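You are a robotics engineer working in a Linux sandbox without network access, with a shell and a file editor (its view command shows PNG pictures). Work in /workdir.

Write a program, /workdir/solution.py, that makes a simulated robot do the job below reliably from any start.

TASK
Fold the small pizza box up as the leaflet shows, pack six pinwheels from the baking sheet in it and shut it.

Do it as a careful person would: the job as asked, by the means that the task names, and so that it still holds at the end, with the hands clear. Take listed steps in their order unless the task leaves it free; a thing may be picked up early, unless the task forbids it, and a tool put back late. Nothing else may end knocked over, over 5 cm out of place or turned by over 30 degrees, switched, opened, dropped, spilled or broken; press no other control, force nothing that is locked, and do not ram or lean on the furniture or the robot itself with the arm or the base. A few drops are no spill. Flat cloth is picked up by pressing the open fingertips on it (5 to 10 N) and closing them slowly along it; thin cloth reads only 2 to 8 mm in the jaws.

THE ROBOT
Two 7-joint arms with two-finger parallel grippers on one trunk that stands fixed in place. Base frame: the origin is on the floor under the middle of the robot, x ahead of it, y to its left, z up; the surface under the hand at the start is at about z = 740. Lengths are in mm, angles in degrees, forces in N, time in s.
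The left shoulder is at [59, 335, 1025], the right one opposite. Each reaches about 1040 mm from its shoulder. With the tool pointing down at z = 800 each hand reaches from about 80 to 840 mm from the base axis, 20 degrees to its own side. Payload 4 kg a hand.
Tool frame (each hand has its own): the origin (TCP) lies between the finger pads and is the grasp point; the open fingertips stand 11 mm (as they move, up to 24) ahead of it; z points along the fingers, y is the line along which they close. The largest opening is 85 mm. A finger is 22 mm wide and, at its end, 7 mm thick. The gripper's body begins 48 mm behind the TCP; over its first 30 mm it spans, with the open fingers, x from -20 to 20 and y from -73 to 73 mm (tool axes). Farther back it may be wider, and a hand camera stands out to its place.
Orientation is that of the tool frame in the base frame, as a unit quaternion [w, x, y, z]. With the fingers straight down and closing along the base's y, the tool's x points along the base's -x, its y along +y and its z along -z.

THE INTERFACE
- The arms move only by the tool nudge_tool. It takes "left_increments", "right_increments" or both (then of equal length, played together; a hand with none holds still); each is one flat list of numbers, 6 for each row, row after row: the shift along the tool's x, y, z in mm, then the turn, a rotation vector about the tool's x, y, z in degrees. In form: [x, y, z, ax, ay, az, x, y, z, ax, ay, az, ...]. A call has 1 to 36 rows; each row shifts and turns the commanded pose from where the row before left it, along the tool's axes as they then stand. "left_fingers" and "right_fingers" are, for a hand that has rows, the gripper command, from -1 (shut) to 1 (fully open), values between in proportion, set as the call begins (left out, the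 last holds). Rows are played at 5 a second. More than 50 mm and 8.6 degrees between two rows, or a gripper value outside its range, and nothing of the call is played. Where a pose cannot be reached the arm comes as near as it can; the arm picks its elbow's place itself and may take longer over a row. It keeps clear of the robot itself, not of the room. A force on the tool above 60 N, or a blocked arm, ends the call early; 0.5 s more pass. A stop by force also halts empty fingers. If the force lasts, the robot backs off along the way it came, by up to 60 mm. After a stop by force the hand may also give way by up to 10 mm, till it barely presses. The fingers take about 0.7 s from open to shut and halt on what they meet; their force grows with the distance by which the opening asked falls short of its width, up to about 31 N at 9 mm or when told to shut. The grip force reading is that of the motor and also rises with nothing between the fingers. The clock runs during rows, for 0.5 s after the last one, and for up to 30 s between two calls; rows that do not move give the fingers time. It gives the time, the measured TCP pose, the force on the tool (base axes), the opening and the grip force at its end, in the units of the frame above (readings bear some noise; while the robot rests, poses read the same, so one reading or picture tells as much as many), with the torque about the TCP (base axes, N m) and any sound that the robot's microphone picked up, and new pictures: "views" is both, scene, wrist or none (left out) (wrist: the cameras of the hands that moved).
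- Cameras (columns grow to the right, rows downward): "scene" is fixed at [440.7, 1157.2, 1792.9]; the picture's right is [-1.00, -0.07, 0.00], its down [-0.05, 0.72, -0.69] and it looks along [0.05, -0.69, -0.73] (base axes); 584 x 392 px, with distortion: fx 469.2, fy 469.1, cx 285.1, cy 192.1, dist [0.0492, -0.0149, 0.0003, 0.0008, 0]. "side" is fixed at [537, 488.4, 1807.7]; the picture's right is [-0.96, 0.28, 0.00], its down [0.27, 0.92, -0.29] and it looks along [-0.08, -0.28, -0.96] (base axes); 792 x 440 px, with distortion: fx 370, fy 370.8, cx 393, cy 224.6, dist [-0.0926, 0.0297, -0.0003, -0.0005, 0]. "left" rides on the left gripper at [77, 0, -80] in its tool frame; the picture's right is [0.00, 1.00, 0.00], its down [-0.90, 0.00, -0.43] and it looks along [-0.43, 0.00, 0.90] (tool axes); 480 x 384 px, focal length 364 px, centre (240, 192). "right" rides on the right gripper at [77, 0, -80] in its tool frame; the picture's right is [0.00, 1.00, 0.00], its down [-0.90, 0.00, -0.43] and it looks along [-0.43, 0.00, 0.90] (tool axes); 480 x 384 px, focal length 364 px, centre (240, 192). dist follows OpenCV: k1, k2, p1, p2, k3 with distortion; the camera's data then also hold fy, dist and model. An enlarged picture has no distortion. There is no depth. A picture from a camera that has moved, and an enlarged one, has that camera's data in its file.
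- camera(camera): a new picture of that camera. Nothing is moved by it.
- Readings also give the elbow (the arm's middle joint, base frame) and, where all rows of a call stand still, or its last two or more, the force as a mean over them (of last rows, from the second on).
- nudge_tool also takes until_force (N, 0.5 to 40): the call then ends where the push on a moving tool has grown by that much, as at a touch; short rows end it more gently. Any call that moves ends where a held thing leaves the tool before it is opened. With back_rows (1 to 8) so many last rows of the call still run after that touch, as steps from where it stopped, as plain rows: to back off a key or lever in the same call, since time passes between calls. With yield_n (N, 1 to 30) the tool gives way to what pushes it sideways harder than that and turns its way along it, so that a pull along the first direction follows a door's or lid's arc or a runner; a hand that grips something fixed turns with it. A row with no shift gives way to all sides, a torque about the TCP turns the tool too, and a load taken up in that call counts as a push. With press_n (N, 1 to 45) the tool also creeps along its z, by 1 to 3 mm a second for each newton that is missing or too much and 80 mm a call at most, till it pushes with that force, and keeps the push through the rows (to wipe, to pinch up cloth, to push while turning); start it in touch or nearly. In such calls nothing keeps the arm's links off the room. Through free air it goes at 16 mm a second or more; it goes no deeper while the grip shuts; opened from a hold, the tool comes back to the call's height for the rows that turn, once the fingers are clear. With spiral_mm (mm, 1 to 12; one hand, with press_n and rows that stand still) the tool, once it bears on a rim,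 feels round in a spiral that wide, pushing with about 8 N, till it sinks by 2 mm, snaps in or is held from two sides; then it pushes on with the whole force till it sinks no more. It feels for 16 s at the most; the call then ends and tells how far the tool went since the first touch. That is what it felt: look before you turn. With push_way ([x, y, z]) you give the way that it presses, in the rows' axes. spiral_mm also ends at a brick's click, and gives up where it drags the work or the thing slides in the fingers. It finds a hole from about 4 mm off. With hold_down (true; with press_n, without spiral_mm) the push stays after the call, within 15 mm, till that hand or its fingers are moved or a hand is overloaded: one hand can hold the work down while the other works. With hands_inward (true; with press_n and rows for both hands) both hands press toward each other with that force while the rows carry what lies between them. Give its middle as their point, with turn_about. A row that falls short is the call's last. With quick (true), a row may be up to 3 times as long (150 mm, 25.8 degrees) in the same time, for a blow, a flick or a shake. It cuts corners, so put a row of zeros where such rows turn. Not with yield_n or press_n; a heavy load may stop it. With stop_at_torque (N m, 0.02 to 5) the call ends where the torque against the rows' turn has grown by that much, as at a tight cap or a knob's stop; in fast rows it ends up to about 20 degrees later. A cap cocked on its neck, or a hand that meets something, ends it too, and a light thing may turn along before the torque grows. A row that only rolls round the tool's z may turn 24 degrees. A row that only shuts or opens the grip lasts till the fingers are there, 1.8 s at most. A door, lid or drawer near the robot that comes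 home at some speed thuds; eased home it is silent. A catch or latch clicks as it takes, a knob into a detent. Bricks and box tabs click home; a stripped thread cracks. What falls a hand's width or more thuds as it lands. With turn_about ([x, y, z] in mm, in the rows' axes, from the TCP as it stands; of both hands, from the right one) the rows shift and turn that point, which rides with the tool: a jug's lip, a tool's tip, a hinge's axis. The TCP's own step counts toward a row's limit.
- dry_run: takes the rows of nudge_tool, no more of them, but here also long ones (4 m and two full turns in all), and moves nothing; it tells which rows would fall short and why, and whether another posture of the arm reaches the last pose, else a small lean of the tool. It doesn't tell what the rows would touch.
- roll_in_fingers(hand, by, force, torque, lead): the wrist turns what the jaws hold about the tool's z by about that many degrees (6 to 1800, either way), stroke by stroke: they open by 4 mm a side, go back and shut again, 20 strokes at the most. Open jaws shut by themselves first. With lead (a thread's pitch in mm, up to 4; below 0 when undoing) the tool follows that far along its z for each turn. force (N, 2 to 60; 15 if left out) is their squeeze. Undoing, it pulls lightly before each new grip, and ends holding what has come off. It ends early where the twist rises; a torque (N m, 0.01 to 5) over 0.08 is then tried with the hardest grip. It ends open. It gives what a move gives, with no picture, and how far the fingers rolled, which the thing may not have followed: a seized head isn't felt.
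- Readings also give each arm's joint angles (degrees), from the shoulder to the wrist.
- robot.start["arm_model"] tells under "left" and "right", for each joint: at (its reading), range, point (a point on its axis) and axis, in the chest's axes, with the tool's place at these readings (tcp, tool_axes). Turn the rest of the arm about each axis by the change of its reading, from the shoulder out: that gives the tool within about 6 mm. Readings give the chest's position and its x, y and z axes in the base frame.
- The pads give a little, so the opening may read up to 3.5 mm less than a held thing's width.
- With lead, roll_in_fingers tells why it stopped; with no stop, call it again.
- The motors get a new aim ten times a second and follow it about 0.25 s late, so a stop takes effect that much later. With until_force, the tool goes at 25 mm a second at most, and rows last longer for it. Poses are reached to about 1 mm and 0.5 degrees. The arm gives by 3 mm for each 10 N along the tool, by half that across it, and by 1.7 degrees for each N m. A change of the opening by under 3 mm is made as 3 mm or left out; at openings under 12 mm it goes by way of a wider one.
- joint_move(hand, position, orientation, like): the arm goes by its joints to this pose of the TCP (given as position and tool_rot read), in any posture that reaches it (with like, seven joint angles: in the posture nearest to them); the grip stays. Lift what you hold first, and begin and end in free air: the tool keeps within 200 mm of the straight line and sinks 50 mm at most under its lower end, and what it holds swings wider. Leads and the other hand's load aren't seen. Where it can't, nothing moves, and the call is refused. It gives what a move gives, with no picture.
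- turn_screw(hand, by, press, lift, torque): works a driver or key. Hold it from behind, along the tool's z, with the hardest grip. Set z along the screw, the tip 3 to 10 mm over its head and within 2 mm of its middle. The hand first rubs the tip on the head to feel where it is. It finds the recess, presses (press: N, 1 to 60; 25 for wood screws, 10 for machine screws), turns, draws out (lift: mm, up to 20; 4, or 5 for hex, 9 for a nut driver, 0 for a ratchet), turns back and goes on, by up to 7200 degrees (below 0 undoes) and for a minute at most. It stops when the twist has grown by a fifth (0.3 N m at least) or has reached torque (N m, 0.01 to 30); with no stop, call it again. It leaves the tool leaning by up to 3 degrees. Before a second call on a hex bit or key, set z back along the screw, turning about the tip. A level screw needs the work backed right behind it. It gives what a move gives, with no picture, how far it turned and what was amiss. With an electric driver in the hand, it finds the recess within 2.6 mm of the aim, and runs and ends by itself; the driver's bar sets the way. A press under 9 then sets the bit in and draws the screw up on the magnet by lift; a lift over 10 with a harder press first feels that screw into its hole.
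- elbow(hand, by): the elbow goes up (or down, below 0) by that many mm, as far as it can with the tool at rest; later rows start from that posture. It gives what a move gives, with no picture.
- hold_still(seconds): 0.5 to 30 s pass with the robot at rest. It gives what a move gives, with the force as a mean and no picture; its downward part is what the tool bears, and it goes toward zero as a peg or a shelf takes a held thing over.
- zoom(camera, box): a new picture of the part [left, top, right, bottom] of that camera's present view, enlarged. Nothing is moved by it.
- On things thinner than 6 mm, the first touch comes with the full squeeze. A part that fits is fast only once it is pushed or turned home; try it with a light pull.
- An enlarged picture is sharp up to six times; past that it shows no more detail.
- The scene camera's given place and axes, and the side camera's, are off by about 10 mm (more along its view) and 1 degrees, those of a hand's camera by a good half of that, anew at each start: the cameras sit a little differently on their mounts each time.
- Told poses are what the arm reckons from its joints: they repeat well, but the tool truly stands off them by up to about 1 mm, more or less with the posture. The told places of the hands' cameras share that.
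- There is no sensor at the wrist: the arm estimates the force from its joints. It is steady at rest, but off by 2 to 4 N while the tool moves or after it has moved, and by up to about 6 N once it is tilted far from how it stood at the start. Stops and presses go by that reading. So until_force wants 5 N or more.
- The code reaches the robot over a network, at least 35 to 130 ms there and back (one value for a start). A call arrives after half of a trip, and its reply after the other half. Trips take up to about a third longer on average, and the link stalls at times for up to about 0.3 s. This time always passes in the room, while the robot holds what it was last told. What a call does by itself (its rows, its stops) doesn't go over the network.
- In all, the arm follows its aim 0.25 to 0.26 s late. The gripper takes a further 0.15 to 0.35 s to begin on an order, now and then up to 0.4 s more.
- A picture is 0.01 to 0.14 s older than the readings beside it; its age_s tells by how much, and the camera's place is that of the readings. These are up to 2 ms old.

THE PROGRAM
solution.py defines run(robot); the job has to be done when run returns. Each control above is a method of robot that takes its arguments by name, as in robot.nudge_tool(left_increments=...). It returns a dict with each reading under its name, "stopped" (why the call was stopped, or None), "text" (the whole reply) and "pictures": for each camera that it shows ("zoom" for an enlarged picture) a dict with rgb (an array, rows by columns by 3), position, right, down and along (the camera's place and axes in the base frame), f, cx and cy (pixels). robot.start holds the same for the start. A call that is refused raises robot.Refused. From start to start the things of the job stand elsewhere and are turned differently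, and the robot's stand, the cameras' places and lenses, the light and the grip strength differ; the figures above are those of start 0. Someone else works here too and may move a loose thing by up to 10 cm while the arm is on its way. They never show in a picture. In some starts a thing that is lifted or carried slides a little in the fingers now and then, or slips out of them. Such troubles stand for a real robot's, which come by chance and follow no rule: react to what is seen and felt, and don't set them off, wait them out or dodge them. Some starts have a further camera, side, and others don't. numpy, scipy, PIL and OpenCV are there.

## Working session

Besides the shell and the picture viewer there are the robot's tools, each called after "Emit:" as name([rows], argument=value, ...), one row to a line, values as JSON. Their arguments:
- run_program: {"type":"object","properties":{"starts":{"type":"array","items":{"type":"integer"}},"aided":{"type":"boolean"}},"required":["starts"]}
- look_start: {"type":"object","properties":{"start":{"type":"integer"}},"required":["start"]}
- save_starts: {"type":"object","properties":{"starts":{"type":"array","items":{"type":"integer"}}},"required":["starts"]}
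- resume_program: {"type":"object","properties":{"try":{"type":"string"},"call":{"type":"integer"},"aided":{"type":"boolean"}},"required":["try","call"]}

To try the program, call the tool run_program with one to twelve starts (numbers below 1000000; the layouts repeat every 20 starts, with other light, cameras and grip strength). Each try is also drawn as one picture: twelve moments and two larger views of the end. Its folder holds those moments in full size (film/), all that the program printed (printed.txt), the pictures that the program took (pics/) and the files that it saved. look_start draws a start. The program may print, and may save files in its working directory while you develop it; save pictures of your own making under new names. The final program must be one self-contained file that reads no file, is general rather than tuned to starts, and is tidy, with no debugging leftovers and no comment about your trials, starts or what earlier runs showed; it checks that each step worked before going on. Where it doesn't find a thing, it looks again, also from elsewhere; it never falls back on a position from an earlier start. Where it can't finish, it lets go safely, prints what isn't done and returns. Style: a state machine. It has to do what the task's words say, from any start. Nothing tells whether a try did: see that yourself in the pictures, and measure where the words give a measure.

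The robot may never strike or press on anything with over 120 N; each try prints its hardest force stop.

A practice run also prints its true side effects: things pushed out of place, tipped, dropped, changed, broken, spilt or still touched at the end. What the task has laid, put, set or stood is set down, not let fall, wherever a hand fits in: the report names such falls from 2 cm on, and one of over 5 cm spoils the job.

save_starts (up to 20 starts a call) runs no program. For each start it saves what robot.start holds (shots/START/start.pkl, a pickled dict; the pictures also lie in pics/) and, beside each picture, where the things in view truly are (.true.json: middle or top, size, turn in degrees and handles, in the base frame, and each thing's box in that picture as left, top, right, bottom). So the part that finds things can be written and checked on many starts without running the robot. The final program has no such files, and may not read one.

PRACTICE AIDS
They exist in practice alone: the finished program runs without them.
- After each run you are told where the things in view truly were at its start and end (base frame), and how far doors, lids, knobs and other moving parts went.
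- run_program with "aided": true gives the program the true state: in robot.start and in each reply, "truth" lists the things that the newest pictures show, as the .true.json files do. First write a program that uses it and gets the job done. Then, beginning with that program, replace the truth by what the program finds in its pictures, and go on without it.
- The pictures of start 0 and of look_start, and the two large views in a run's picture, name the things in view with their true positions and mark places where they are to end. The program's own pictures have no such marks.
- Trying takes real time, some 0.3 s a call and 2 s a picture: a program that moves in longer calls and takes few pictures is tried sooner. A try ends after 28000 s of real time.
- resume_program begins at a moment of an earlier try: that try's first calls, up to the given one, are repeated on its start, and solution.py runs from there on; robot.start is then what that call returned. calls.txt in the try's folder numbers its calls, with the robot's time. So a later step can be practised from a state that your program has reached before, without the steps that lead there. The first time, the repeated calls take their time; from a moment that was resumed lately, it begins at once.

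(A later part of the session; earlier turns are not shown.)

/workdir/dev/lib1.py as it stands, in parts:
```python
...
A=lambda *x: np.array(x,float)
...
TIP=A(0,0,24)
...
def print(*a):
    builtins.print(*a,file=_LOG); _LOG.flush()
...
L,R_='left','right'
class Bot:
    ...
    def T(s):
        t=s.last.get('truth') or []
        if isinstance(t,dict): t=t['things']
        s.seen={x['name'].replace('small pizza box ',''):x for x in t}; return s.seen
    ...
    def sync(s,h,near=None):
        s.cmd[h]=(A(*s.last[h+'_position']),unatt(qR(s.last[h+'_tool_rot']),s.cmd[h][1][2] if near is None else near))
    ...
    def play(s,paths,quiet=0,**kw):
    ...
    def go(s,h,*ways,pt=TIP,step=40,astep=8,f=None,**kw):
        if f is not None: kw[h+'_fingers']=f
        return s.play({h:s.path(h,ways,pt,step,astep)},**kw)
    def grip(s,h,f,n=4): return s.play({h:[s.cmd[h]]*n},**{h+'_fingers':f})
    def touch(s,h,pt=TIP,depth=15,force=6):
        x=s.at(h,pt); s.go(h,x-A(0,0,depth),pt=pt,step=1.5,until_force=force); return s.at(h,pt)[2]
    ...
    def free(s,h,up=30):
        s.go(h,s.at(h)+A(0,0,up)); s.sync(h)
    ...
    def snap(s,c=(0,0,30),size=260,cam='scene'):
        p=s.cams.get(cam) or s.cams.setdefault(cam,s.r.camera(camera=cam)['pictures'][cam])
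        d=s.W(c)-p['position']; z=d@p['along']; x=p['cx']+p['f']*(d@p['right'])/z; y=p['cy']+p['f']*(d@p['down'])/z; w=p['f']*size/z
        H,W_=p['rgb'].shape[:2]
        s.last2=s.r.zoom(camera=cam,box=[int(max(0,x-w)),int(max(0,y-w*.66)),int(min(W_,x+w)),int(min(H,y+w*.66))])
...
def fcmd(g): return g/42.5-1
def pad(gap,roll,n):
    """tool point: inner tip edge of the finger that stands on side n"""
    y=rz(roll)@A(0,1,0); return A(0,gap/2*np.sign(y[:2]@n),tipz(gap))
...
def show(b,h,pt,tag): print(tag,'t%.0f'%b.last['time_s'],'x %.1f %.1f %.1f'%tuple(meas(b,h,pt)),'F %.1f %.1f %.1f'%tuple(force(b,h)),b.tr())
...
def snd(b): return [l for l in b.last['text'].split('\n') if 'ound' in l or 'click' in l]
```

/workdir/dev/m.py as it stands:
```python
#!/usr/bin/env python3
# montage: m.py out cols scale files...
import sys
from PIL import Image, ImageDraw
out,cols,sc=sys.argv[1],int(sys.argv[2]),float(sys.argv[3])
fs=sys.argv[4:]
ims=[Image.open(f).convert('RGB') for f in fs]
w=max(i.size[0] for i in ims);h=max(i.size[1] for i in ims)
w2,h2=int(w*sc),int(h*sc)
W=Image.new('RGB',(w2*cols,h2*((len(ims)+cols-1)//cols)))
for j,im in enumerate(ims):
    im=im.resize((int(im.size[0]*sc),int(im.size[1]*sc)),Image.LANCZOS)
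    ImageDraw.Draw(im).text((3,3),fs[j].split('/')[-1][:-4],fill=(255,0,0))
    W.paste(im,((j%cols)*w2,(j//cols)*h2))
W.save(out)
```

```bash
cd /workdir; ls; ls runs | tail -5; cat dev/lib1.py
```

```text
dev
pics
runs
shots
solution.py
start0
024_start7
025_start7
026_start7
027_start7
028_start7
import numpy as np, math, json, builtins
from scipy.spatial.transform import Rotation as Rot
A=lambda *x: np.array(x,float)
def qR(q): return Rot.from_quat([q[1],q[2],q[3],q[0]]).as_matrix()
def rz(a): return Rot.from_euler('z',a,degrees=True).as_matrix()
DOWN=np.diag([-1.,1,-1])
TIP=A(0,0,24)
def att(a): return Rot.from_rotvec([-a[1],a[0],0],degrees=True).as_matrix()@rz(a[2])@DOWN
def unatt(R,near):
    up=-R[:,2]; s=math.hypot(up[0],up[1]); k=math.degrees(math.atan2(s,up[2]))/max(s,1e-9)
    a=A(up[0]*k,up[1]*k,0); M=Rot.from_rotvec([-a[1],a[0],0],degrees=True).as_matrix().T@R@DOWN
    r=math.degrees(math.atan2(M[1,0],M[0,0])); a[2]=near+(r-near+180)%360-180; return a
_LOG=open('log.txt','w')
def print(*a):
    builtins.print(*a,file=_LOG); _LOG.flush()
SH={'left side':'LS','right side':'RS','left front ear':'LFE','right front ear':'RFE','left back ear':'LBE','right back ear':'RBE','front wall':'FW','wall top':'WT','inner wall':'IW','back wall':'BW','lid':'LID','left lid wing':'LW','right lid wing':'RW','lid flap':'FL'}
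L,R_='left','right'
class Bot:
    def __init__(s,robot):
        s.r=robot; s.last=robot.start; s.cmd={}; s.seen={}; s.cams={k:v for k,v in robot.start['pictures'].items() if k in('scene','side')}
        for h in(L,R_):
            q7=s.last[h+'_joint angles'][6]
            s.sync(h,(145-q7)*(1 if h==L else -1))
        s.T(); s.frame()
    def T(s):
        t=s.last.get('truth') or []
        if isinstance(t,dict): t=t['things']
        s.seen={x['name'].replace('small pizza box ',''):x for x in t}; return s.seen
    def frame(s):
        B=s.T().get('small pizza box')
        if B:
            s.o=A(*B['centre'][:2],740); s.yaw=B['yaw']
    def W(s,p): return s.o+rz(s.yaw)@A(*p)
    def B(s,p): return rz(-s.yaw)@(p-s.o)
    def Wa(s,a): return A(*(rz(s.yaw)@A(a[0],a[1],0))[:2],a[2]+s.yaw)
    def sync(s,h,near=None):
        s.cmd[h]=(A(*s.last[h+'_position']),unatt(qR(s.last[h+'_tool_rot']),s.cmd[h][1][2] if near is None else near))
    def at(s,h,pt=TIP): return s.B(s.cmd[h][0]+att(s.cmd[h][1])@pt)
    def path(s,h,ways,pt=TIP,step=40,astep=8):
        p,a=s.cmd[h]; x=p+att(a)@pt; out=[]
        for w in ways:
            x1=s.W(w[:3]); a1=s.Wa(w[3:]) if len(w)>3 else a
            ang=np.linalg.norm(a1-a)*1.03
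            n=max(1,math.ceil(max((np.linalg.norm(x1-x)+math.radians(ang)*np.linalg.norm(pt)*.5)/step,ang/astep)))
            for k in range(1,n+1):
                ak=a+(a1-a)*k/n; out.append((x+(x1-x)*k/n-att(ak)@pt,ak))
            x,a=x1,a1
        return out
    def play(s,paths,quiet=0,**kw):
        n=max(len(p) for p in paths.values())
        for i in range(0,n,36):
            arg={}
            for h,path in paths.items():
                p,a=s.cmd[h]; R=att(a); inc=[]
                for k in range(i,min(n,i+36)):
                    q,a=path[min(k,len(path)-1)]; S=att(a)
                    inc+=list(R.T@(q-p))+list(Rot.from_matrix(R.T@S).as_rotvec(degrees=True))
                    p,R=q,S
                arg[h+'_increments']=[float(x) for x in inc]; s.cmd[h]=(p,a)
            k2=dict(kw)
            if i+36<n: k2.pop('views',None)
            s.last=s.r.nudge_tool(**arg,**k2)
            if s.last['stopped']:
                if 'as much as was asked' not in s.last['stopped']: print('STOP',s.last['stopped'][:200])
                for h in paths: s.sync(h)
                if 'held thing left' in s.last['stopped']:
                    import re
                    k=i+int(re.search(r'row (\d+)',s.last['stopped']).group(1))
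                    return s.play({h:p[min(k,len(p)-1):] for h,p in paths.items()},quiet,**kw)
                break
        for h in paths:
            e=np.linalg.norm(s.cmd[h][0]-s.last[h+'_position'])
            if e>10 and not quiet: print('SHORT',h,round(e,1),s.last[h+'_joint angles'],s.last[h+'_force'],[l for l in s.last['text'].split('\n') if ':' not in l[:26] and 'allow' not in l])
        return s.last
    def go(s,h,*ways,pt=TIP,step=40,astep=8,f=None,**kw):
        if f is not None: kw[h+'_fingers']=f
        return s.play({h:s.path(h,ways,pt,step,astep)},**kw)
    def grip(s,h,f,n=4): return s.play({h:[s.cmd[h]]*n},**{h+'_fingers':f})
    def touch(s,h,pt=TIP,depth=15,force=6):
        x=s.at(h,pt); s.go(h,x-A(0,0,depth),pt=pt,step=1.5,until_force=force); return s.at(h,pt)[2]
    def hold(s,h,force):
        s.touch(h,depth=25)
        s.play({h:[s.cmd[h]]*10},press_n=force,hold_down=True,push_way=[float(x) for x in att(s.cmd[h][1]).T@A(0,0,-1)])
    def free(s,h,up=30):
        s.go(h,s.at(h)+A(0,0,up)); s.sync(h)
    def tr(s):
        T=s.T(); t=''
        b=T.get('small pizza box')
        if b: t+='box %d,%d,%d y%d t%d '%(*b['centre'],b['yaw'],b['tilt'])
        for n,k in SH.items():
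            x=T.get(n)
            if x and abs(x['now'])>1.6: t+='%s=%g '%(k,x['now'])
        return t
    def ang(s,n): return s.T()[n]['now']
    def sh(s,h,tag=''):
        e=rz(-s.yaw)@(A(*s.last[h+'_position'])-s.cmd[h][0]); F=rz(-s.yaw)@A(*s.last[h+'_force'])
        print(tag,h[0],'e %.1f %.1f %.1f'%tuple(e),'F %.1f %.1f %.1f'%tuple(F),'g',s.last[h+'_finger_gap'],'|',s.tr())
    def snap(s,c=(0,0,30),size=260,cam='scene'):
        p=s.cams.get(cam) or s.cams.setdefault(cam,s.r.camera(camera=cam)['pictures'][cam])
        d=s.W(c)-p['position']; z=d@p['along']; x=p['cx']+p['f']*(d@p['right'])/z; y=p['cy']+p['f']*(d@p['down'])/z; w=p['f']*size/z
        H,W_=p['rgb'].shape[:2]
        s.last2=s.r.zoom(camera=cam,box=[int(max(0,x-w)),int(max(0,y-w*.66)),int(min(W_,x+w)),int(min(H,y+w*.66))])
def tipz(g): return 24-(56.9-math.sqrt(57.15**2-(g/2-4.9)**2))*13/13.9
def fcmd(g): return g/42.5-1
def pad(gap,roll,n):
    """tool point: inner tip edge of the finger that stands on side n"""
    y=rz(roll)@A(0,1,0); return A(0,gap/2*np.sign(y[:2]@n),tipz(gap))
def way(b,h,d): return [float(x) for x in att(b.cmd[h][1]).T@rz(b.yaw)@A(*d)]
def meas(b,h,pt=TIP): return b.B(A(*b.last[h+'_position'])+qR(b.last[h+'_tool_rot'])@pt)
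def force(b,h): return rz(-b.yaw)@A(*b.last[h+'_force'])
def show(b,h,pt,tag): print(tag,'t%.0f'%b.last['time_s'],'x %.1f %.1f %.1f'%tuple(meas(b,h,pt)),'F %.1f %.1f %.1f'%tuple(force(b,h)),b.tr())
def scoop(b,h,edge,n,roll,gap=60,N=16,lean=5,rise=28,side=(0,0),out=8,high=60):
    n=A(*n); edge=A(*edge); pt=pad(gap,roll,n); a0=A(*(lean*n+side),roll)
    P=lambda d,z:(*(edge+n*d),z,*a0)
    for k in range(4):
        b.go(h,P(out,high),P(out,8),pt=pt,f=fcmd(gap))
        z=b.touch(h,pt)
        b.go(h,P(2,z-1.5),pt=pt,step=2)
        w=way(b,h,(*-n*.97,-.25))
        b.play({h:[b.cmd[h]]*6},press_n=9,push_way=w,quiet=1)
        b.play({h:[b.cmd[h]]*6},press_n=N,push_way=w,quiet=1); show(b,h,pt,'press z0=%.1f'%z)
        ok=(meas(b,h,pt)[:2]-edge)@n>-12 and force(b,h)[:2]@n>N-6
        if ok:
            w=way(b,h,(*-n,0))
            b.go(h,b.at(h,pt)+A(0,0,rise+3),pt=pt,step=1.2,press_n=N,push_way=w,quiet=1); show(b,h,pt,'up')
            ok=force(b,h)[:2]@n>5
        x=meas(b,h,pt); d=(x[:2]-edge)@n
        b.go(h,b.at(h,pt)+A(*((8-d)*n),0 if ok else 10),pt=pt,step=8,quiet=1); b.sync(h); show(b,h,pt,'back')
        if ok: return x
        b.frame()
    raise RuntimeError('scoop')
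def overfold(b,h,hinge,n,Lp,roll,angle,lean2=(0,0),gap=60,dwell=7,r=None,lean=5,a_from=12,up=60):
    n=A(*n); hinge=A(*hinge); pt=pad(gap,roll,n); r=r or Lp-12; a0=A(*(lean*n),roll)
    P=lambda d,z,a=a0:(*(hinge+n*d),z,*a)
    def arc(a):
        t=math.radians(a); k=min(1,max(0,(a-70)/50)); att_=a0+k*A(*lean2,0)
        if a<80: return P(Lp*math.cos(t)+1.5*math.sin(t)-5*(80-a)/70,max(2,1.5+Lp*math.sin(t)-(Lp-r)),att_)
        return P(r*math.cos(t)+1.5*math.sin(t),1.5+r*math.sin(t)-1.5*math.cos(t),att_)
    b.go(h,P(Lp+8,15),P(Lp+8,2),pt=pt,step=10,f=fcmd(gap))
    b.go(h,*[arc(a) for a in list(range(a_from,angle,7))+[angle]],pt=pt,step=8); show(b,h,pt,'over')
    b.last=b.r.hold_still(seconds=dwell)
    b.go(h,*[arc(a) for a in range(angle-12,int(angle*.55)-12,-12)],pt=pt,step=12)
    x=b.at(h,pt); b.go(h,x+A(*(4*n),0),x+A(*(4*n),up),pt=pt); print('set',b.tr())
def fold_panel(b,h,hinge,n,Lp,roll,angle,lean2=(0,0),**kw):
    scoop(b,h,A(*hinge)+A(*n)*Lp,n,roll); b.frame()
    overfold(b,h,hinge,n,Lp,roll,angle,lean2,**kw); b.frame()
def fold_ear(b,h,su,sv,roll,lean,angle=152,r=40,side=83,dwell=7):
    """su: side (+-1), sv: end (+-1); a shut finger, upright, circles the ear's hinge"""
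    z=16; u0=96.5+(z+12)/math.tan(math.radians(side))
    def P(a,off=0,z=z):
        t=math.radians(a); e=A(-su*math.sin(t),sv*math.cos(t)); nrm=A(su*math.cos(t),sv*math.sin(t))
        X=(rz(roll)@A(1,0,0))[:2]; Y=(rz(roll)@A(0,1,0))[:2]
        half=max(11*abs(nrm@X)+6.5*abs(nrm@Y),6.5*abs(nrm@X)+13*abs(nrm@Y))
        return (*(A(su*u0,sv*98.2)+r*e+nrm*(1.5+half+off)),z,*lean,roll)
    b.go(h,P(0,8,100),P(0,8),f=-1)
    b.go(h,*[P(a) for a in list(range(0,angle,10))+[angle]],step=9); b.sh(h,'ear over')
    b.last=b.r.hold_still(seconds=dwell)
    b.go(h,*[P(a) for a in range(angle-15,70,-15)],P(75,3),P(75,3,100),step=16); print('set',b.tr())
def dirn(a): return A(-math.cos(math.radians(a)),math.sin(math.radians(a)))
def chain(al,ph,r):
    return A(-101.6,1.5)+49.1*dirn(al)+6.6*dirn(al+ph/2)+r*dirn(al+ph)+1.5*dirn(al+ph-90)
def repush(b,h,su,roll,v=-70):
    P=lambda d,z:(su*(96.5+d),v,z,0,-5,roll)
    b.go(h,P(28,100),P(28,38),P(12,38),step=10); b.last=b.r.hold_still(seconds=1); show(b,h,TIP,'repush'); b.go(h,P(28,38),P(28,100),step=15)
def front_up(b,h,u,roll,gap=60):
    scoop(b,h,(u,-204),(0,-1),roll,gap=gap,N=15,rise=36); b.frame()
    overfold(b,h,(u,-150.7),(0,-1),53.3,roll,116,lean2=(0,-8),a_from=8); b.frame()
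    scoop(b,h,(u,-152.5),(0,-1),roll,gap=76,N=15,rise=32,out=34,high=80); b.frame()
def roll_over(b,h,u,roll):
    gap=76; pt=pad(gap,roll,A(0,-1))
    T=lambda v,z,l:(u,v,z,0,-l,roll)
    b.go(h,T(-162,20,10),T(-160,3,10),pt=pt,step=10,f=fcmd(gap))
    w=[]
    for a in range(10,90,6):
        t=math.radians(a); l=min(45,10+max(0,a-20)*.7); k=min(1,a/30)
        c=A(-101.6,1.5)+50*dirn(a)+1.5*dirn(a-90)
        d=dirn(max(a,90-l))
        x=c-13*d+A(4*max(0,1-a/60),0); w.append(T(x[0],max(3,x[1]),l))
    b.go(h,*w,T(-103,37,45),pt=pt,step=8); show(b,h,pt,'FW'); b.snap((0,-100,30),160)
    for gap in (62,49,36):
        b.grip(h,fcmd(gap),3); pt=pad(gap,roll,A(0,-1)); b.go(h,T(-103,37,45),pt=pt,step=4); show(b,h,pt,'g%d'%gap)
    for z,l in ((36,37),(35,29),(31,21),(27,11),(25,0)):
        b.go(h,T(-103.5,z,l),pt=pt,step=3,astep=3); show(b,h,pt,'B3')
    T=lambda z,l:(u,-103,z,0,-l,roll)
    b.snap((0,-100,30),160)
    for g in (24,14,0):
        ptt=pad(max(g,9),roll,A(0,-1))
        b.play({h:b.path(h,[T(24,0)],ptt)+b.path(h,[T(24,0)],ptt)[-1:]*4},**{h+'_fingers':fcmd(g)}); show(b,h,ptt,'B4 g%s f%s %s'%(b.last[h+'_finger_gap'],b.last[h+'_finger_force'],[l for l in b.last['text'].split('\n') if 'ound' in l or 'click' in l]))
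    b.snap((0,-100,30),160)
    b.grip(h,fcmd(30)); show(b,h,ptt,'open')
    b.go(h,(u,-98,120),views='both'); show(b,h,ptt,'up')
def snd(b): return [l for l in b.last['text'].split('\n') if 'ound' in l or 'click' in l]
```

```bash
cd /workdir; diff dev/lib1.py solution.py; ls runs/028_start7; tail -25 runs/028_start7/calls.txt | cut -c1-200; cat dev/last.sh
```

```text
192a193,216
> def run(robot):
>     b=Bot(robot); h=R_; u=0; roll=0
>     b.sync(h)
>     T=lambda z,l:(u,-103.5,z,0,-l,roll)
>     ptt=pad(36,roll,A(0,-1))
>     S=lambda t: show(b,h,ptt,'%s g%s f%s %s'%(t,b.last[h+'_finger_gap'],b.last[h+'_finger_force'],snd(b)))
>     b.go(h,T(21,0),pt=ptt,step=3); S('low')
>     for g in (26,17):
>         b.grip(h,fcmd(g),3)
>         ptt=pad(max(g,9),roll,A(0,-1))
>         b.go(h,T(21,0),pt=ptt); S('B4')
>     b.grip(h,-1,3); S('shut')
>     for l in (5,10,15,20):
>         ptt=pad(b.last[h+'_finger_gap'],roll,A(0,-1))
>         b.go(h,T(21+l*.15,l),pt=ptt,astep=2); S('lean%d'%l)
>         if b.last[h+'_finger_gap']<12: break
>     ptt=pad(10,roll,A(0,-1))
>     b.go(h,T(20,0),pt=ptt,astep=2); S('lean0')
>     b.go(h,T(12,0),pt=ptt,step=2); S('down')
>     b.go(h,T(20,0),pt=ptt,step=2)
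>     b.snap((0,-100,30),160)
>     b.grip(h,fcmd(30)); S('open'); b.sync(h)
>     b.go(h,(u,-98,120),views='both'); show(b,h,ptt,'up')
>     b.snap((0,-100,30),160)
calls.txt
film
film.png
log.txt
pics
printed.txt
solution.py
75 221.0 s nudge_tool
76 222.0 s nudge_tool
77 223.2 s nudge_tool
78 224.5 s nudge_tool
79 225.7 s nudge_tool
80 227.2 s nudge_tool
81 228.6 s nudge_tool
82 230.0 s nudge_tool
83 231.8 s nudge_tool
84 232.6 s nudge_tool
85 234.2 s nudge_tool
86 235.1 s nudge_tool
87 236.5 s nudge_tool
88 237.7 s nudge_tool
89 239.7 s nudge_tool
90 240.9 s nudge_tool
91 242.1 s nudge_tool
92 244.9 s nudge_tool
93 246.3 s nudge_tool
94 247.7 s nudge_tool
95 247.8 s camera
96 247.9 s zoom
97 250.6 s nudge_tool
98 251.8 s nudge_tool
99 251.9 s zoom
#!/bin/bash
# last.sh [cols scale] : log and zoom montage of the newest run
d=$(ls -d /workdir/runs/* | tail -1); echo $d; cat $d/log.txt; rm -f /tmp/a.png
if [ -n "$1" ]; then /workdir/dev/m.py /tmp/a.png $1 $2 $d/pics/*zoom.png; fi
```

```bash
cd /workdir; dev/last.sh 2 0.8; cat runs/028_start7/printed.txt | head -30; ls runs/028_start7/pics
```

```text
/workdir/runs/028_start7
low g39.3 f6.7 [] t230 x 0.5 -103.7 22.2 F -4.1 -2.3 14.8 box 461,179,741 y0 t0 LS=91.6 RS=91.6 LFE=92.6 RFE=92.6 LBE=-4.9 FW=90.6 WT=99 IW=47.2 
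B4 g31.9 f20.9 [] t233 x 0.5 -102.2 22.4 F -2.2 0.0 12.7 box 461,179,741 y0 t0 LS=91.5 RS=91.5 LFE=90.1 RFE=90.1 LBE=-4.9 FW=90.3 WT=98.7 IW=57.6 
B4 g20.4 f15.1 [] t235 x 1.0 -101.2 23.2 F -1.3 1.5 12.4 box 461,179,741 y0 t0 LS=91.5 RS=91.5 LFE=89.7 RFE=89.7 LBE=-4.9 FW=90.2 WT=97.8 IW=59 
shut g19.1 f33.5 [] t236 x 0.8 -102.2 23.4 F -2.6 -1.4 13.4 box 461,179,741 y0 t0 LS=91 RS=91 LFE=89.6 RFE=89.6 LBE=-4.9 FW=89 WT=96.6 IW=62.3 
lean5 g16.8 f25.0 [] t238 x 0.8 -104.4 23.3 F -4.2 -5.1 12.3 box 461,179,741 y0 t0 LS=89.7 RS=89.5 LFE=89.5 RFE=89.5 LBE=-4.9 FW=88.6 WT=86.2 IW=77.7 
lean10 g15.1 f35.4 [] t240 x 1.0 -103.8 22.5 F -2.8 -0.7 10.2 box 461,179,741 y0 t0 LS=89.6 RS=89.4 LFE=89.5 RFE=89.5 LBE=-4.9 FW=88.7 WT=79.5 IW=88.1 
lean15 g14.7 f35.9 [] t241 x 0.9 -102.9 22.5 F -1.8 0.7 10.1 box 461,179,741 y0 t0 LS=89.5 RS=89.3 LFE=89.5 RFE=89.5 LBE=-4.9 FW=88.9 WT=73.3 IW=96.5 
lean20 g16.8 f35.7 [] t242 x 1.0 -101.7 22.8 F 0.0 7.1 6.9 box 461,179,741 y0 t0 LS=89.5 RS=89.3 LFE=89.5 RFE=89.5 LBE=-4.9 FW=88.5 WT=65.6 IW=99.2 
lean0 g14.1 f35.7 [] t245 x 0.8 -101.5 23.4 F -2.3 0.0 15.2 box 461,179,741 y0 t0 LS=88.3 RS=88.3 LFE=89.5 RFE=89.6 LBE=-4.9 FW=89.2 WT=74.8 IW=95.6 
SHORT right 11.6 [24.7, 58.7, -42.5, 76.3, 41.5, 59.9, 106.5] [-6.1, -3.5, 29.0] []
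down g14.1 f36.5 [] t246 x 0.8 -101.5 23.4 F -6.1 -3.5 29.0 box 461,179,741 y0 t0 LS=88.3 RS=88.3 LFE=89.7 RFE=89.8 LBE=-4.9 FW=89.3 WT=74.2 IW=96.6 
open g30.4 f0.0 [] t251 x 0.6 -101.6 23.7 F -1.5 0.0 1.4 box 461,179,741 y0 t0 LS=88.3 RS=88.3 LFE=89.6 RFE=89.6 LBE=-4.9 FW=89.8 WT=69.6 IW=108.8 
up t252 x 0.4 -103.0 110.0 F -0.7 0.4 -0.9 box 461,179,741 y0 t0 LS=88.3 RS=88.3 LFE=89.6 RFE=89.6 LBE=-4.9 FW=89.8 WT=69.6 IW=108.7 
122_scene.json
122_scene.png
123_zoom.json
123_zoom.png
125_right.json
125_right.png
125_scene.json
125_scene.png
126_zoom.json
126_zoom.png
```

View /tmp/a.png

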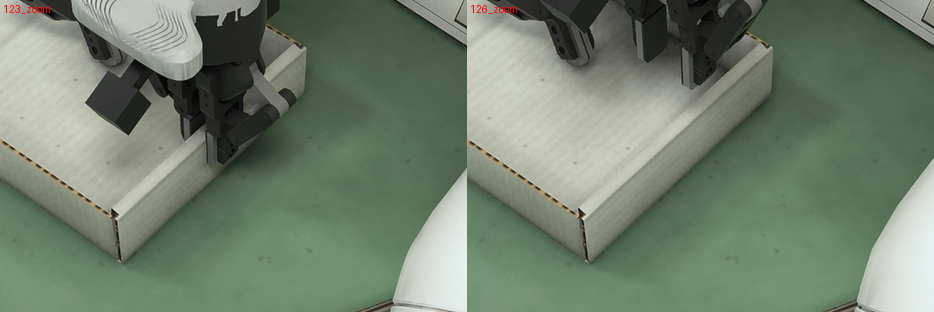

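View /workdir/start0/pics/000_scene.png

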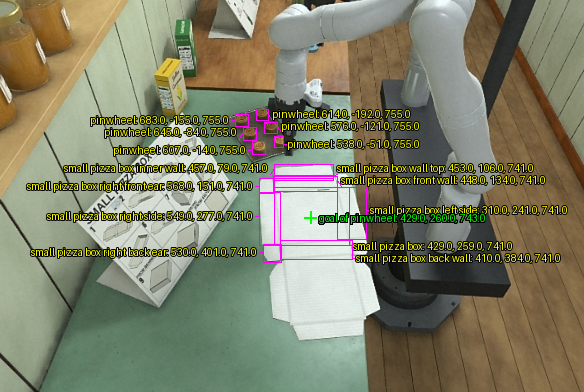

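```bash
cd /workdir; cat runs/028_start7/calls.txt | sed -n 1,3p; cat dev/lib1.py > solution.py; cat >> solution.py <<'E'
def run(robot):
    b=Bot(robot); h=R_; roll=0
    b.sync(h)
    print(b.last['text'])
    for u in (0,):
        b.go(h,(u,-98,90,0,0,roll),f=-1)
        b.go(h,(u,-99,60,0,0,roll))
        z=b.touch(h,depth=20); show(b,h,TIP,'touch %s'%snd(b))
        for N in (12,20,30,40):
            b.play({h:[b.cmd[h]]*6},press_n=N,quiet=1); show(b,h,TIP,'N%d %s'%(N,snd(b)))
        print(b.last['text'])
        b.free(h,40); show(b,h,TIP,'free')
    b.go(h,(0,-98,200),views='both')
    b.snap((0,-100,30),160)
    print(json.dumps(b.T(),indent=0)[:3000].replace('\n',' '))
E
```

```text
1 4.0 s nudge_tool
2 6.8 s nudge_tool
3 9.4 s nudge_tool
```

Emit:
resume_program(try="runs/028_start7", call=98, aided=true)

```text
start 7: the program ran to its end; ended at 266 s after 10 calls; force stops 0; side effects: pizzabox is still touched; picture: runs/029_start7/film.png
truly, at the start (base frame, mm): small pizza box middle [453.0, 176.0, 741.0], turned 0.0 degrees; pinwheel middle [374.0, -187.0, 755.0], turned 144.0 degrees; small pizza box inside top [453.0, 178.0, 743.0], turned 0.0 degrees; pinwheel middle [408.0, -294.0, 755.0], turned 133.0 degrees; pinwheel middle [480.0, -151.0, 755.0], turned -162.0 degrees; pinwheel middle [444.0, -222.0, 755.0], turned -23.0 degrees; pinwheel middle [338.0, -259.0, 755.0], turned -109.0 degrees; pinwheel middle [410.0, -116.0, 755.0], turned -106.0 degrees; small pizza box right front ear middle [574.0, 48.0, 741.0], turned to -0.0 degrees (shut 90.0, open 0.0); small pizza box right side middle [575.0, 176.0, 741.0], turned to 0.0 degrees (shut 90.0, open 0.0); small pizza box front wall middle [453.0, 50.0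, 741.0], turned to -0.0 degrees (shut 90.0, open 0.0); small pizza box wall top middle [452.0, 22.0, 741.0], turned to -0.0 degrees (shut 90.0, open 0.0); small pizza box inner wall middle [452.0, -5.0, 741.0], turned to 0.0 degrees (shut 90.0, open 0.0); pizza box leaflet middle [775.0, 113.0, 873.0], turned -94.0 degrees; baking sheet middle [409.0, -205.0, 744.0], turned 153.0 degrees; box of yellow cornmeal middle [835.0, -330.0, 825.0], turned -100.0 degrees
truly, at the end (base frame, mm): small pizza box middle [461.0, 179.0, 741.0], turned 0.0 degrees; pinwheel middle [374.0, -187.0, 755.0], turned 144.0 degrees; small pizza box inside top [461.0, 181.0, 743.0], turned 0.0 degrees; pinwheel middle [408.0, -294.0, 755.0], turned 133.0 degrees; pinwheel middle [410.0, -116.0, 755.0], turned -106.0 degrees; small pizza box right side middle [558.0, 179.0, 766.0], turned to 88.3 degrees (shut 90.0, open 0.0); small pizza box back wall middle [460.0, 305.0, 741.0], turned to 0.0 degrees (shut 90.0, open 0.0); small pizza box inner wall middle [461.0, 84.0, 769.0], turned to 108.2 degrees (shut 90.0, open 0.0); small pizza box left side middle [364.0, 179.0, 766.0], turned to 88.3 degrees (shut 90.0, open 0.0); small pizza box right front ear middle [529.0, 81.0, 767.0], turned to 89.6 degrees (shut 90.0, open 0.0); small pizza box wall top middle [461.0, 80.0, 792.0], turned to 69.7 degrees (shut 90.0, open 0.0); small pizza box front wall middle [461.0, 77.0, 766.0], turned to 89.7 degrees (shut 90.0, open 0.0); small pizza box left back ear middle [361.0, 304.0, 766.0], turned to -4.9 degrees (shut 90.0, open 0.0); small pizza box left front ear middle [393.0, 80.0, 767.0], turned to 89.6 degrees (shut 90.0, open 0.0); small pizza box lid middle [460.0, 426.0, 742.0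], turned to -0.0 degrees (shut 90.0, open 0.0); small pizza box right lid wing middle [571.0, 430.0, 742.0], turned to 0.0 degrees (shut 90.0, open 0.0)
truly, parts that move: small pizza box right front ear turns from 90 (shut) to 0 (open) degrees: -0 at the start, -0 to 93.5 on the way, 89.6 at the end; small pizza box right side turns from 90 (shut) to 0 (open) degrees: 0 at the start, 0 to 91.6 on the way, 88.3 at the end; small pizza box front wall turns from 90 (shut) to 0 (open) degrees: -0 at the start, -0 to 90.6 on the way, 89.7 at the end; small pizza box wall top turns from 90 (shut) to 0 (open) degrees: -0 at the start, -0 to 99 on the way, 69.7 at the end; small pizza box inner wall turns from 90 (shut) to 0 (open) degrees: 0 at the start, 0 to 109.3 on the way, 108.2 at the end; small pizza box left front ear turns from 90 (shut) to 0 (open) degrees: 93.5 at the start, 89.5 to 93.5 on the way, 89.6 at the end; small pizza box back wall turns from 90 (shut) to 0 (open) degrees: 0 at the start, 0 to 0 on the way, 0 at the end; small pizza box left side turns from 90 (shut) to 0 (open) degrees: 91.6 at the start, 88.3 to 91.6 on the way, 88.3 at the end
```

```bash
cd /workdir; dev/last.sh 2 0.8
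```

```text
/workdir/runs/029_start7
time_s: 251.8
left_position: [495.2, 212.6, 768.3]
left_tool_rot: [0.131, 0.681, 0.679, -0.241]
left_force: [-1.5, 2.1, 38.5]
left_still pressing with: 40
left_torque: [-0.31, -0.25, 0.3]
left_finger_gap: 0.0
left_finger_force: 25.8
left_joint angles: [3.1, 49.7, 12.4, 99.4, -47.9, 57.1, -47.8]
left_elbow: [382.1, 318.0, 1295.9]
right_position: [461.4, 81.0, 874.3]
right_tool_rot: [0.001, 0.0, 1.0, -0.003]
right_force: [-0.7, 0.4, -0.9]
right_torque: [-0.03, -0.15, 0.03]
right_finger_gap: 30.4
right_finger_force: 0.0
right_joint angles: [24.5, 52.7, -45.4, 71.0, 37.0, 71.0, 110.0]
right_elbow: [365.0, -199.0, 1284.1]
right joints allow a turn about the tool's z of: [340.0, -80.0]
chest position: [-0.5, 0.0, 1024.8]
chest axes: [[1.0, 0.0, 0.0006], [0.0, 1.0, 0.0002], [-0.0006, -0.0002, 1.0]]
touch [] t256 x -0.7 -99.0 54.0 F -0.2 -0.9 2.4 box 461,179,741 y0 t0 LS=88.3 RS=88.3 LFE=89.6 RFE=89.6 LBE=-4.9 FW=89.8 WT=69.7 IW=108.5 
N12 [] t258 x -0.6 -98.8 53.1 F -1.6 -3.3 12.9 box 461,179,741 y0 t0 LS=88.3 RS=88.3 LFE=89.6 RFE=89.6 LBE=-4.9 FW=89.8 WT=69.7 IW=108.5 
N20 [] t260 x -0.6 -98.7 52.9 F -3.1 -5.3 19.5 box 461,179,741 y0 t0 LS=88.3 RS=88.3 LFE=89.7 RFE=89.7 LBE=-4.9 FW=89.9 WT=69.7 IW=108.4 
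N30 [] t261 x -0.6 -98.0 52.9 F -5.2 -7.5 29.2 box 461,179,741 y0 t0 LS=88.3 RS=88.3 LFE=90.3 RFE=90.4 LBE=-4.9 FW=90.5 WT=68.8 IW=109.3 
N40 [] t263 x -0.6 -97.9 52.8 F -7.8 -11.0 40.6 box 461,179,741 y0 t0 LS=88.3 RS=88.3 LFE=90.4 RFE=90.4 LBE=-4.9 FW=90.6 WT=68.8 IW=109.2 
time_s: 263.2
left_position: [495.2, 212.5, 768.3]
left_tool_rot: [0.131, 0.681, 0.679, -0.239]
left_force: [-0.6, 2.2, 37.8]
left_mean force: [-0.62, 2.25, 37.68]
left_still pressing with: 40
left_torque: [-0.28, -0.26, 0.29]
left_finger_gap: 0.0
left_finger_force: 25.7
left_joint angles: [3.1, 49.7, 12.4, 99.4, -48.0, 57.0, -47.7]
left_elbow: [382.1, 318.0, 1295.9]
right_position: [460.4, 81.0, 816.8]
right_tool_rot: [0.0, 0.0, 1.0, 0.003]
right_force: [-7.8, -11.0, 40.6]
right_mean force: [-7.45, -10.63, 38.84]
right_torque: [-0.16, 0.21, 0.05]
right_finger_gap: 0.0
right_finger_force: 26.5
right_joint angles: [24.6, 56.4, -43.2, 75.0, 39.3, 63.5, 108.0]
right_elbow: [379.2, -192.2, 1261.2]
right joints allow a turn about the tool's z of: [340.0, -80.0]
chest position: [-1.2, -0.5, 1024.8]
chest axes: [[1.0, 0.0, 0.0014], [0.0, 1.0, 0.0006], [-0.0014, -0.0006, 1.0]]
SHORT right 24.1 [24.5, 55.2, -43.8, 73.8, 38.2, 65.9, 108.9] [-1.5, -0.4, 1.1] []
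free t264 x -0.8 -98.6 69.9 F -1.5 -0.4 1.1 box 461,179,741 y0 t0 LS=88.3 RS=88.3 LFE=89.6 RFE=89.6 LBE=-4.9 FW=89.7 WT=69.7 IW=108.3 
{ "small pizza box": { "name": "small pizza box", "centre": [ 461.0, 179.0, 741.0 ], "size": [ 193.0, 203.0, 3.0 ], "yaw": 0.0, "tilt": 0, "foot_top_z": [ 740.0, 743.0 ] }, "pinwheel": { "name": "pinwheel", "centre": [ 410.0, -116.0, 755.0 ], "size": [ 45.0, 44.0, 23.0 ], "yaw": -106.0, "tilt": 0, "foot_top_z": [ 744.0, 767.0 ] }, "inside": { "name": "small pizza box inside", "top": [ 461.0, 181.0, 743.0 ], "size": [ 166.0, 166.0 ], "yaw": 0.0 }, "right side": { "name": "small pizza box right side", "centre": [ 558.0, 179.0, 766.0 ], "moves": "turns", "axis": [ 0.0, -1.0, 0.0 ], "pivot": [ 557.0, 179.0, 741.0 ], "now": 88.3, "shut_open": [ 90.0, 0.0 ] }, "back wall": { "name": "small pizza box back wall", "centre": [ 460.0, 305.0, 741.0 ], "moves": "turns", "axis": [ 1.0, 0.0, 0.0 ], "pivot": [ 461.0, 281.0, 741.0 ], "now": 0.0, "shut_open": [ 90.0, 0.0 ] }, "inner wall": { "name": "small pizza box inner wall", "centre": [ 461.0, 84.0, 769.0 ], "handles": [ [ 461.0, 85.0, 753.0 ] ], "moves": "turns", "axis": [ -1.0, 0.0, 0.0 ], "pivot": [ 461.0, 83.0, 793.0 ], "now": 108.2, "shut_open": [ 90.0, 0.0 ] }, "left side": { "name": "small pizza box left side", "centre": [ 364.0, 179.0, 766.0 ], "moves": "turns", "axis": [ 0.0, 1.0, 0.0 ], "pivot": [ 364.0, 179.0, 741.0 ], "now": 88.3, "shut_open": [ 90.0, 0.0 ] }, "right front ear": { "name": "small pizza box right front ear", "centre": [ 529.0, 81.0, 767.0 ], "handles": [ [ 506.0, 80.0, 763.0 ] ], "moves": "turns", "axis": [ -0.03, 0.0, -1.0 ], "pivot": [ 558.0, 81.0, 767.0 ], "now": 89.6, "shut_open": [ 90.0, 0.0 ] }, "wall top": { "name": "small pizza box wall top", "centre": [ 461.0, 80.0,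 792.0 ], "moves": "turns", "axis": [ -1.0, 0.0, 0.0 ], "pivot": [ 461.0, 77.0, 791.0 ], "now": 69.7, "shut_open": [ 90.0, 0.0 ] }, "front wall": { "name": "small pizza box front wall", "centre": [ 461.0, 77.0, 766.0 ], "moves": "turns", "axis": [ -1.0, 0.0, 0.0 ], "pivot": [ 461.0, 77.0, 741.0 ], "now": 89.7, "shut_open": [ 90.0, 0.0 ] }, "left back ear": { "name": "small pizza box left back ear", "centre": [ 361.0, 304.0, 766.0 ], "handles": [ [ 359.0, 325.0, 756.0 ] ], "moves": "turns", "axis": [ 0.03, 0.0, -1.0 ], "pivot": [ 363.0, 277.0, 767.0 ], "now": -4.9, "shut_open": [ 90.0, 0.0 ] }, "left front ear": { "name": "small pizza box left front ear", "centre": [ 393.0, 80.0, 767.0 ], "handles": [ [ 416.0, 80.0, 758.0 ] ], "moves": "turns", "axis": [ -0.03, 0.0, 1.0 ], "pivot": [ 364.0, 80.0, 767.0 ], "now": 89.6, "shut_open": [ 90.0, 0.0 ] }, "lid": { "name": "small pizza box lid", "centre": [ 460.0, 426.0, 742.0 ], "moves": "turns", "axis": [ 1.0, 0.0, 0.0 ], "pivot": [ 460.0, 330.0, 742.0 ], "now": -0.0, "shut_open": [ 90.0, 0.0 ] }, "right lid wing": { "name": "small pizza box right lid wing", "centre": [ 571.0, 430.0, 742.0 ], "handles": [ [ 585.0, 441.0, 742.0 ] ], "moves": "turns", "axis": [ 0.0, -1.0, 0.0 ], "pivot": [ 552.0, 427.0, 741.0 ], "now": 0.0, "shut_open": [ 90.0, 0.0 ] } }
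```

```bash
cd /workdir; python3 - <<'E'
s=open('dev/lib1.py').read()
s=s.replace("class Bot:\n    def __init__(s,robot):\n        s.r=robot;","""class Spy:
    def __init__(s,r): s._r=r; s.start=r.start; s.n=0; s.Refused=r.Refused
    def __getattr__(s,k):
        f=getattr(s._r,k)
        def g(**kw):
            x=f(**kw); s.n+=1
            odd={a:b for a,b in x.items() if not a.startswith(('left','right','chest','time','text','pictures','truth','stopped'))}
            if odd: print('  call',s.n,odd)
            return x
        return g
class Bot:
    def __init__(s,robot):
        s.r=Spy(robot);""")
open('dev/lib1.py','w').write(s)
E
cat dev/lib1.py > solution.py; cat >> solution.py <<'E'
def run(robot):
    b=Bot(robot); h=R_; u=0; roll=0
    print({k:v for k,v in robot.start.items() if not k.startswith(('left','right','chest','time','text','pictures','truth','stopped','arm_'))})
    ptt=pad(10,roll,A(0,-1))
    S=lambda t: show(b,h,ptt,'%s g%s f%s %s'%(t,b.last[h+'_finger_gap'],b.last[h+'_finger_force'],snd(b)))
    S('start')
    b.grip(h,fcmd(14),3); S('14')
    b.grip(h,fcmd(18),3); S('18')
    b.grip(h,fcmd(30)); S('open'); b.sync(h)
    b.go(h,(u,-98,120),f=-1); S('up')
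    # push the inner wall's foot forward
    b.go(h,(-53,-60,100,0,25,0),(-53,-60,10,0,25,0)); S('in')
    for v in (-80,-86,-90,-94,-98):
        b.go(h,(-53,v,10,0,25,0),step=3); show(b,h,TIP,'push')
    b.go(h,(-53,-60,10,0,25,0)); S('back')
    b.go(h,(-53,-60,90,0,25,0),views='wrist'); S('back')
E
```

```text
(no output)
```

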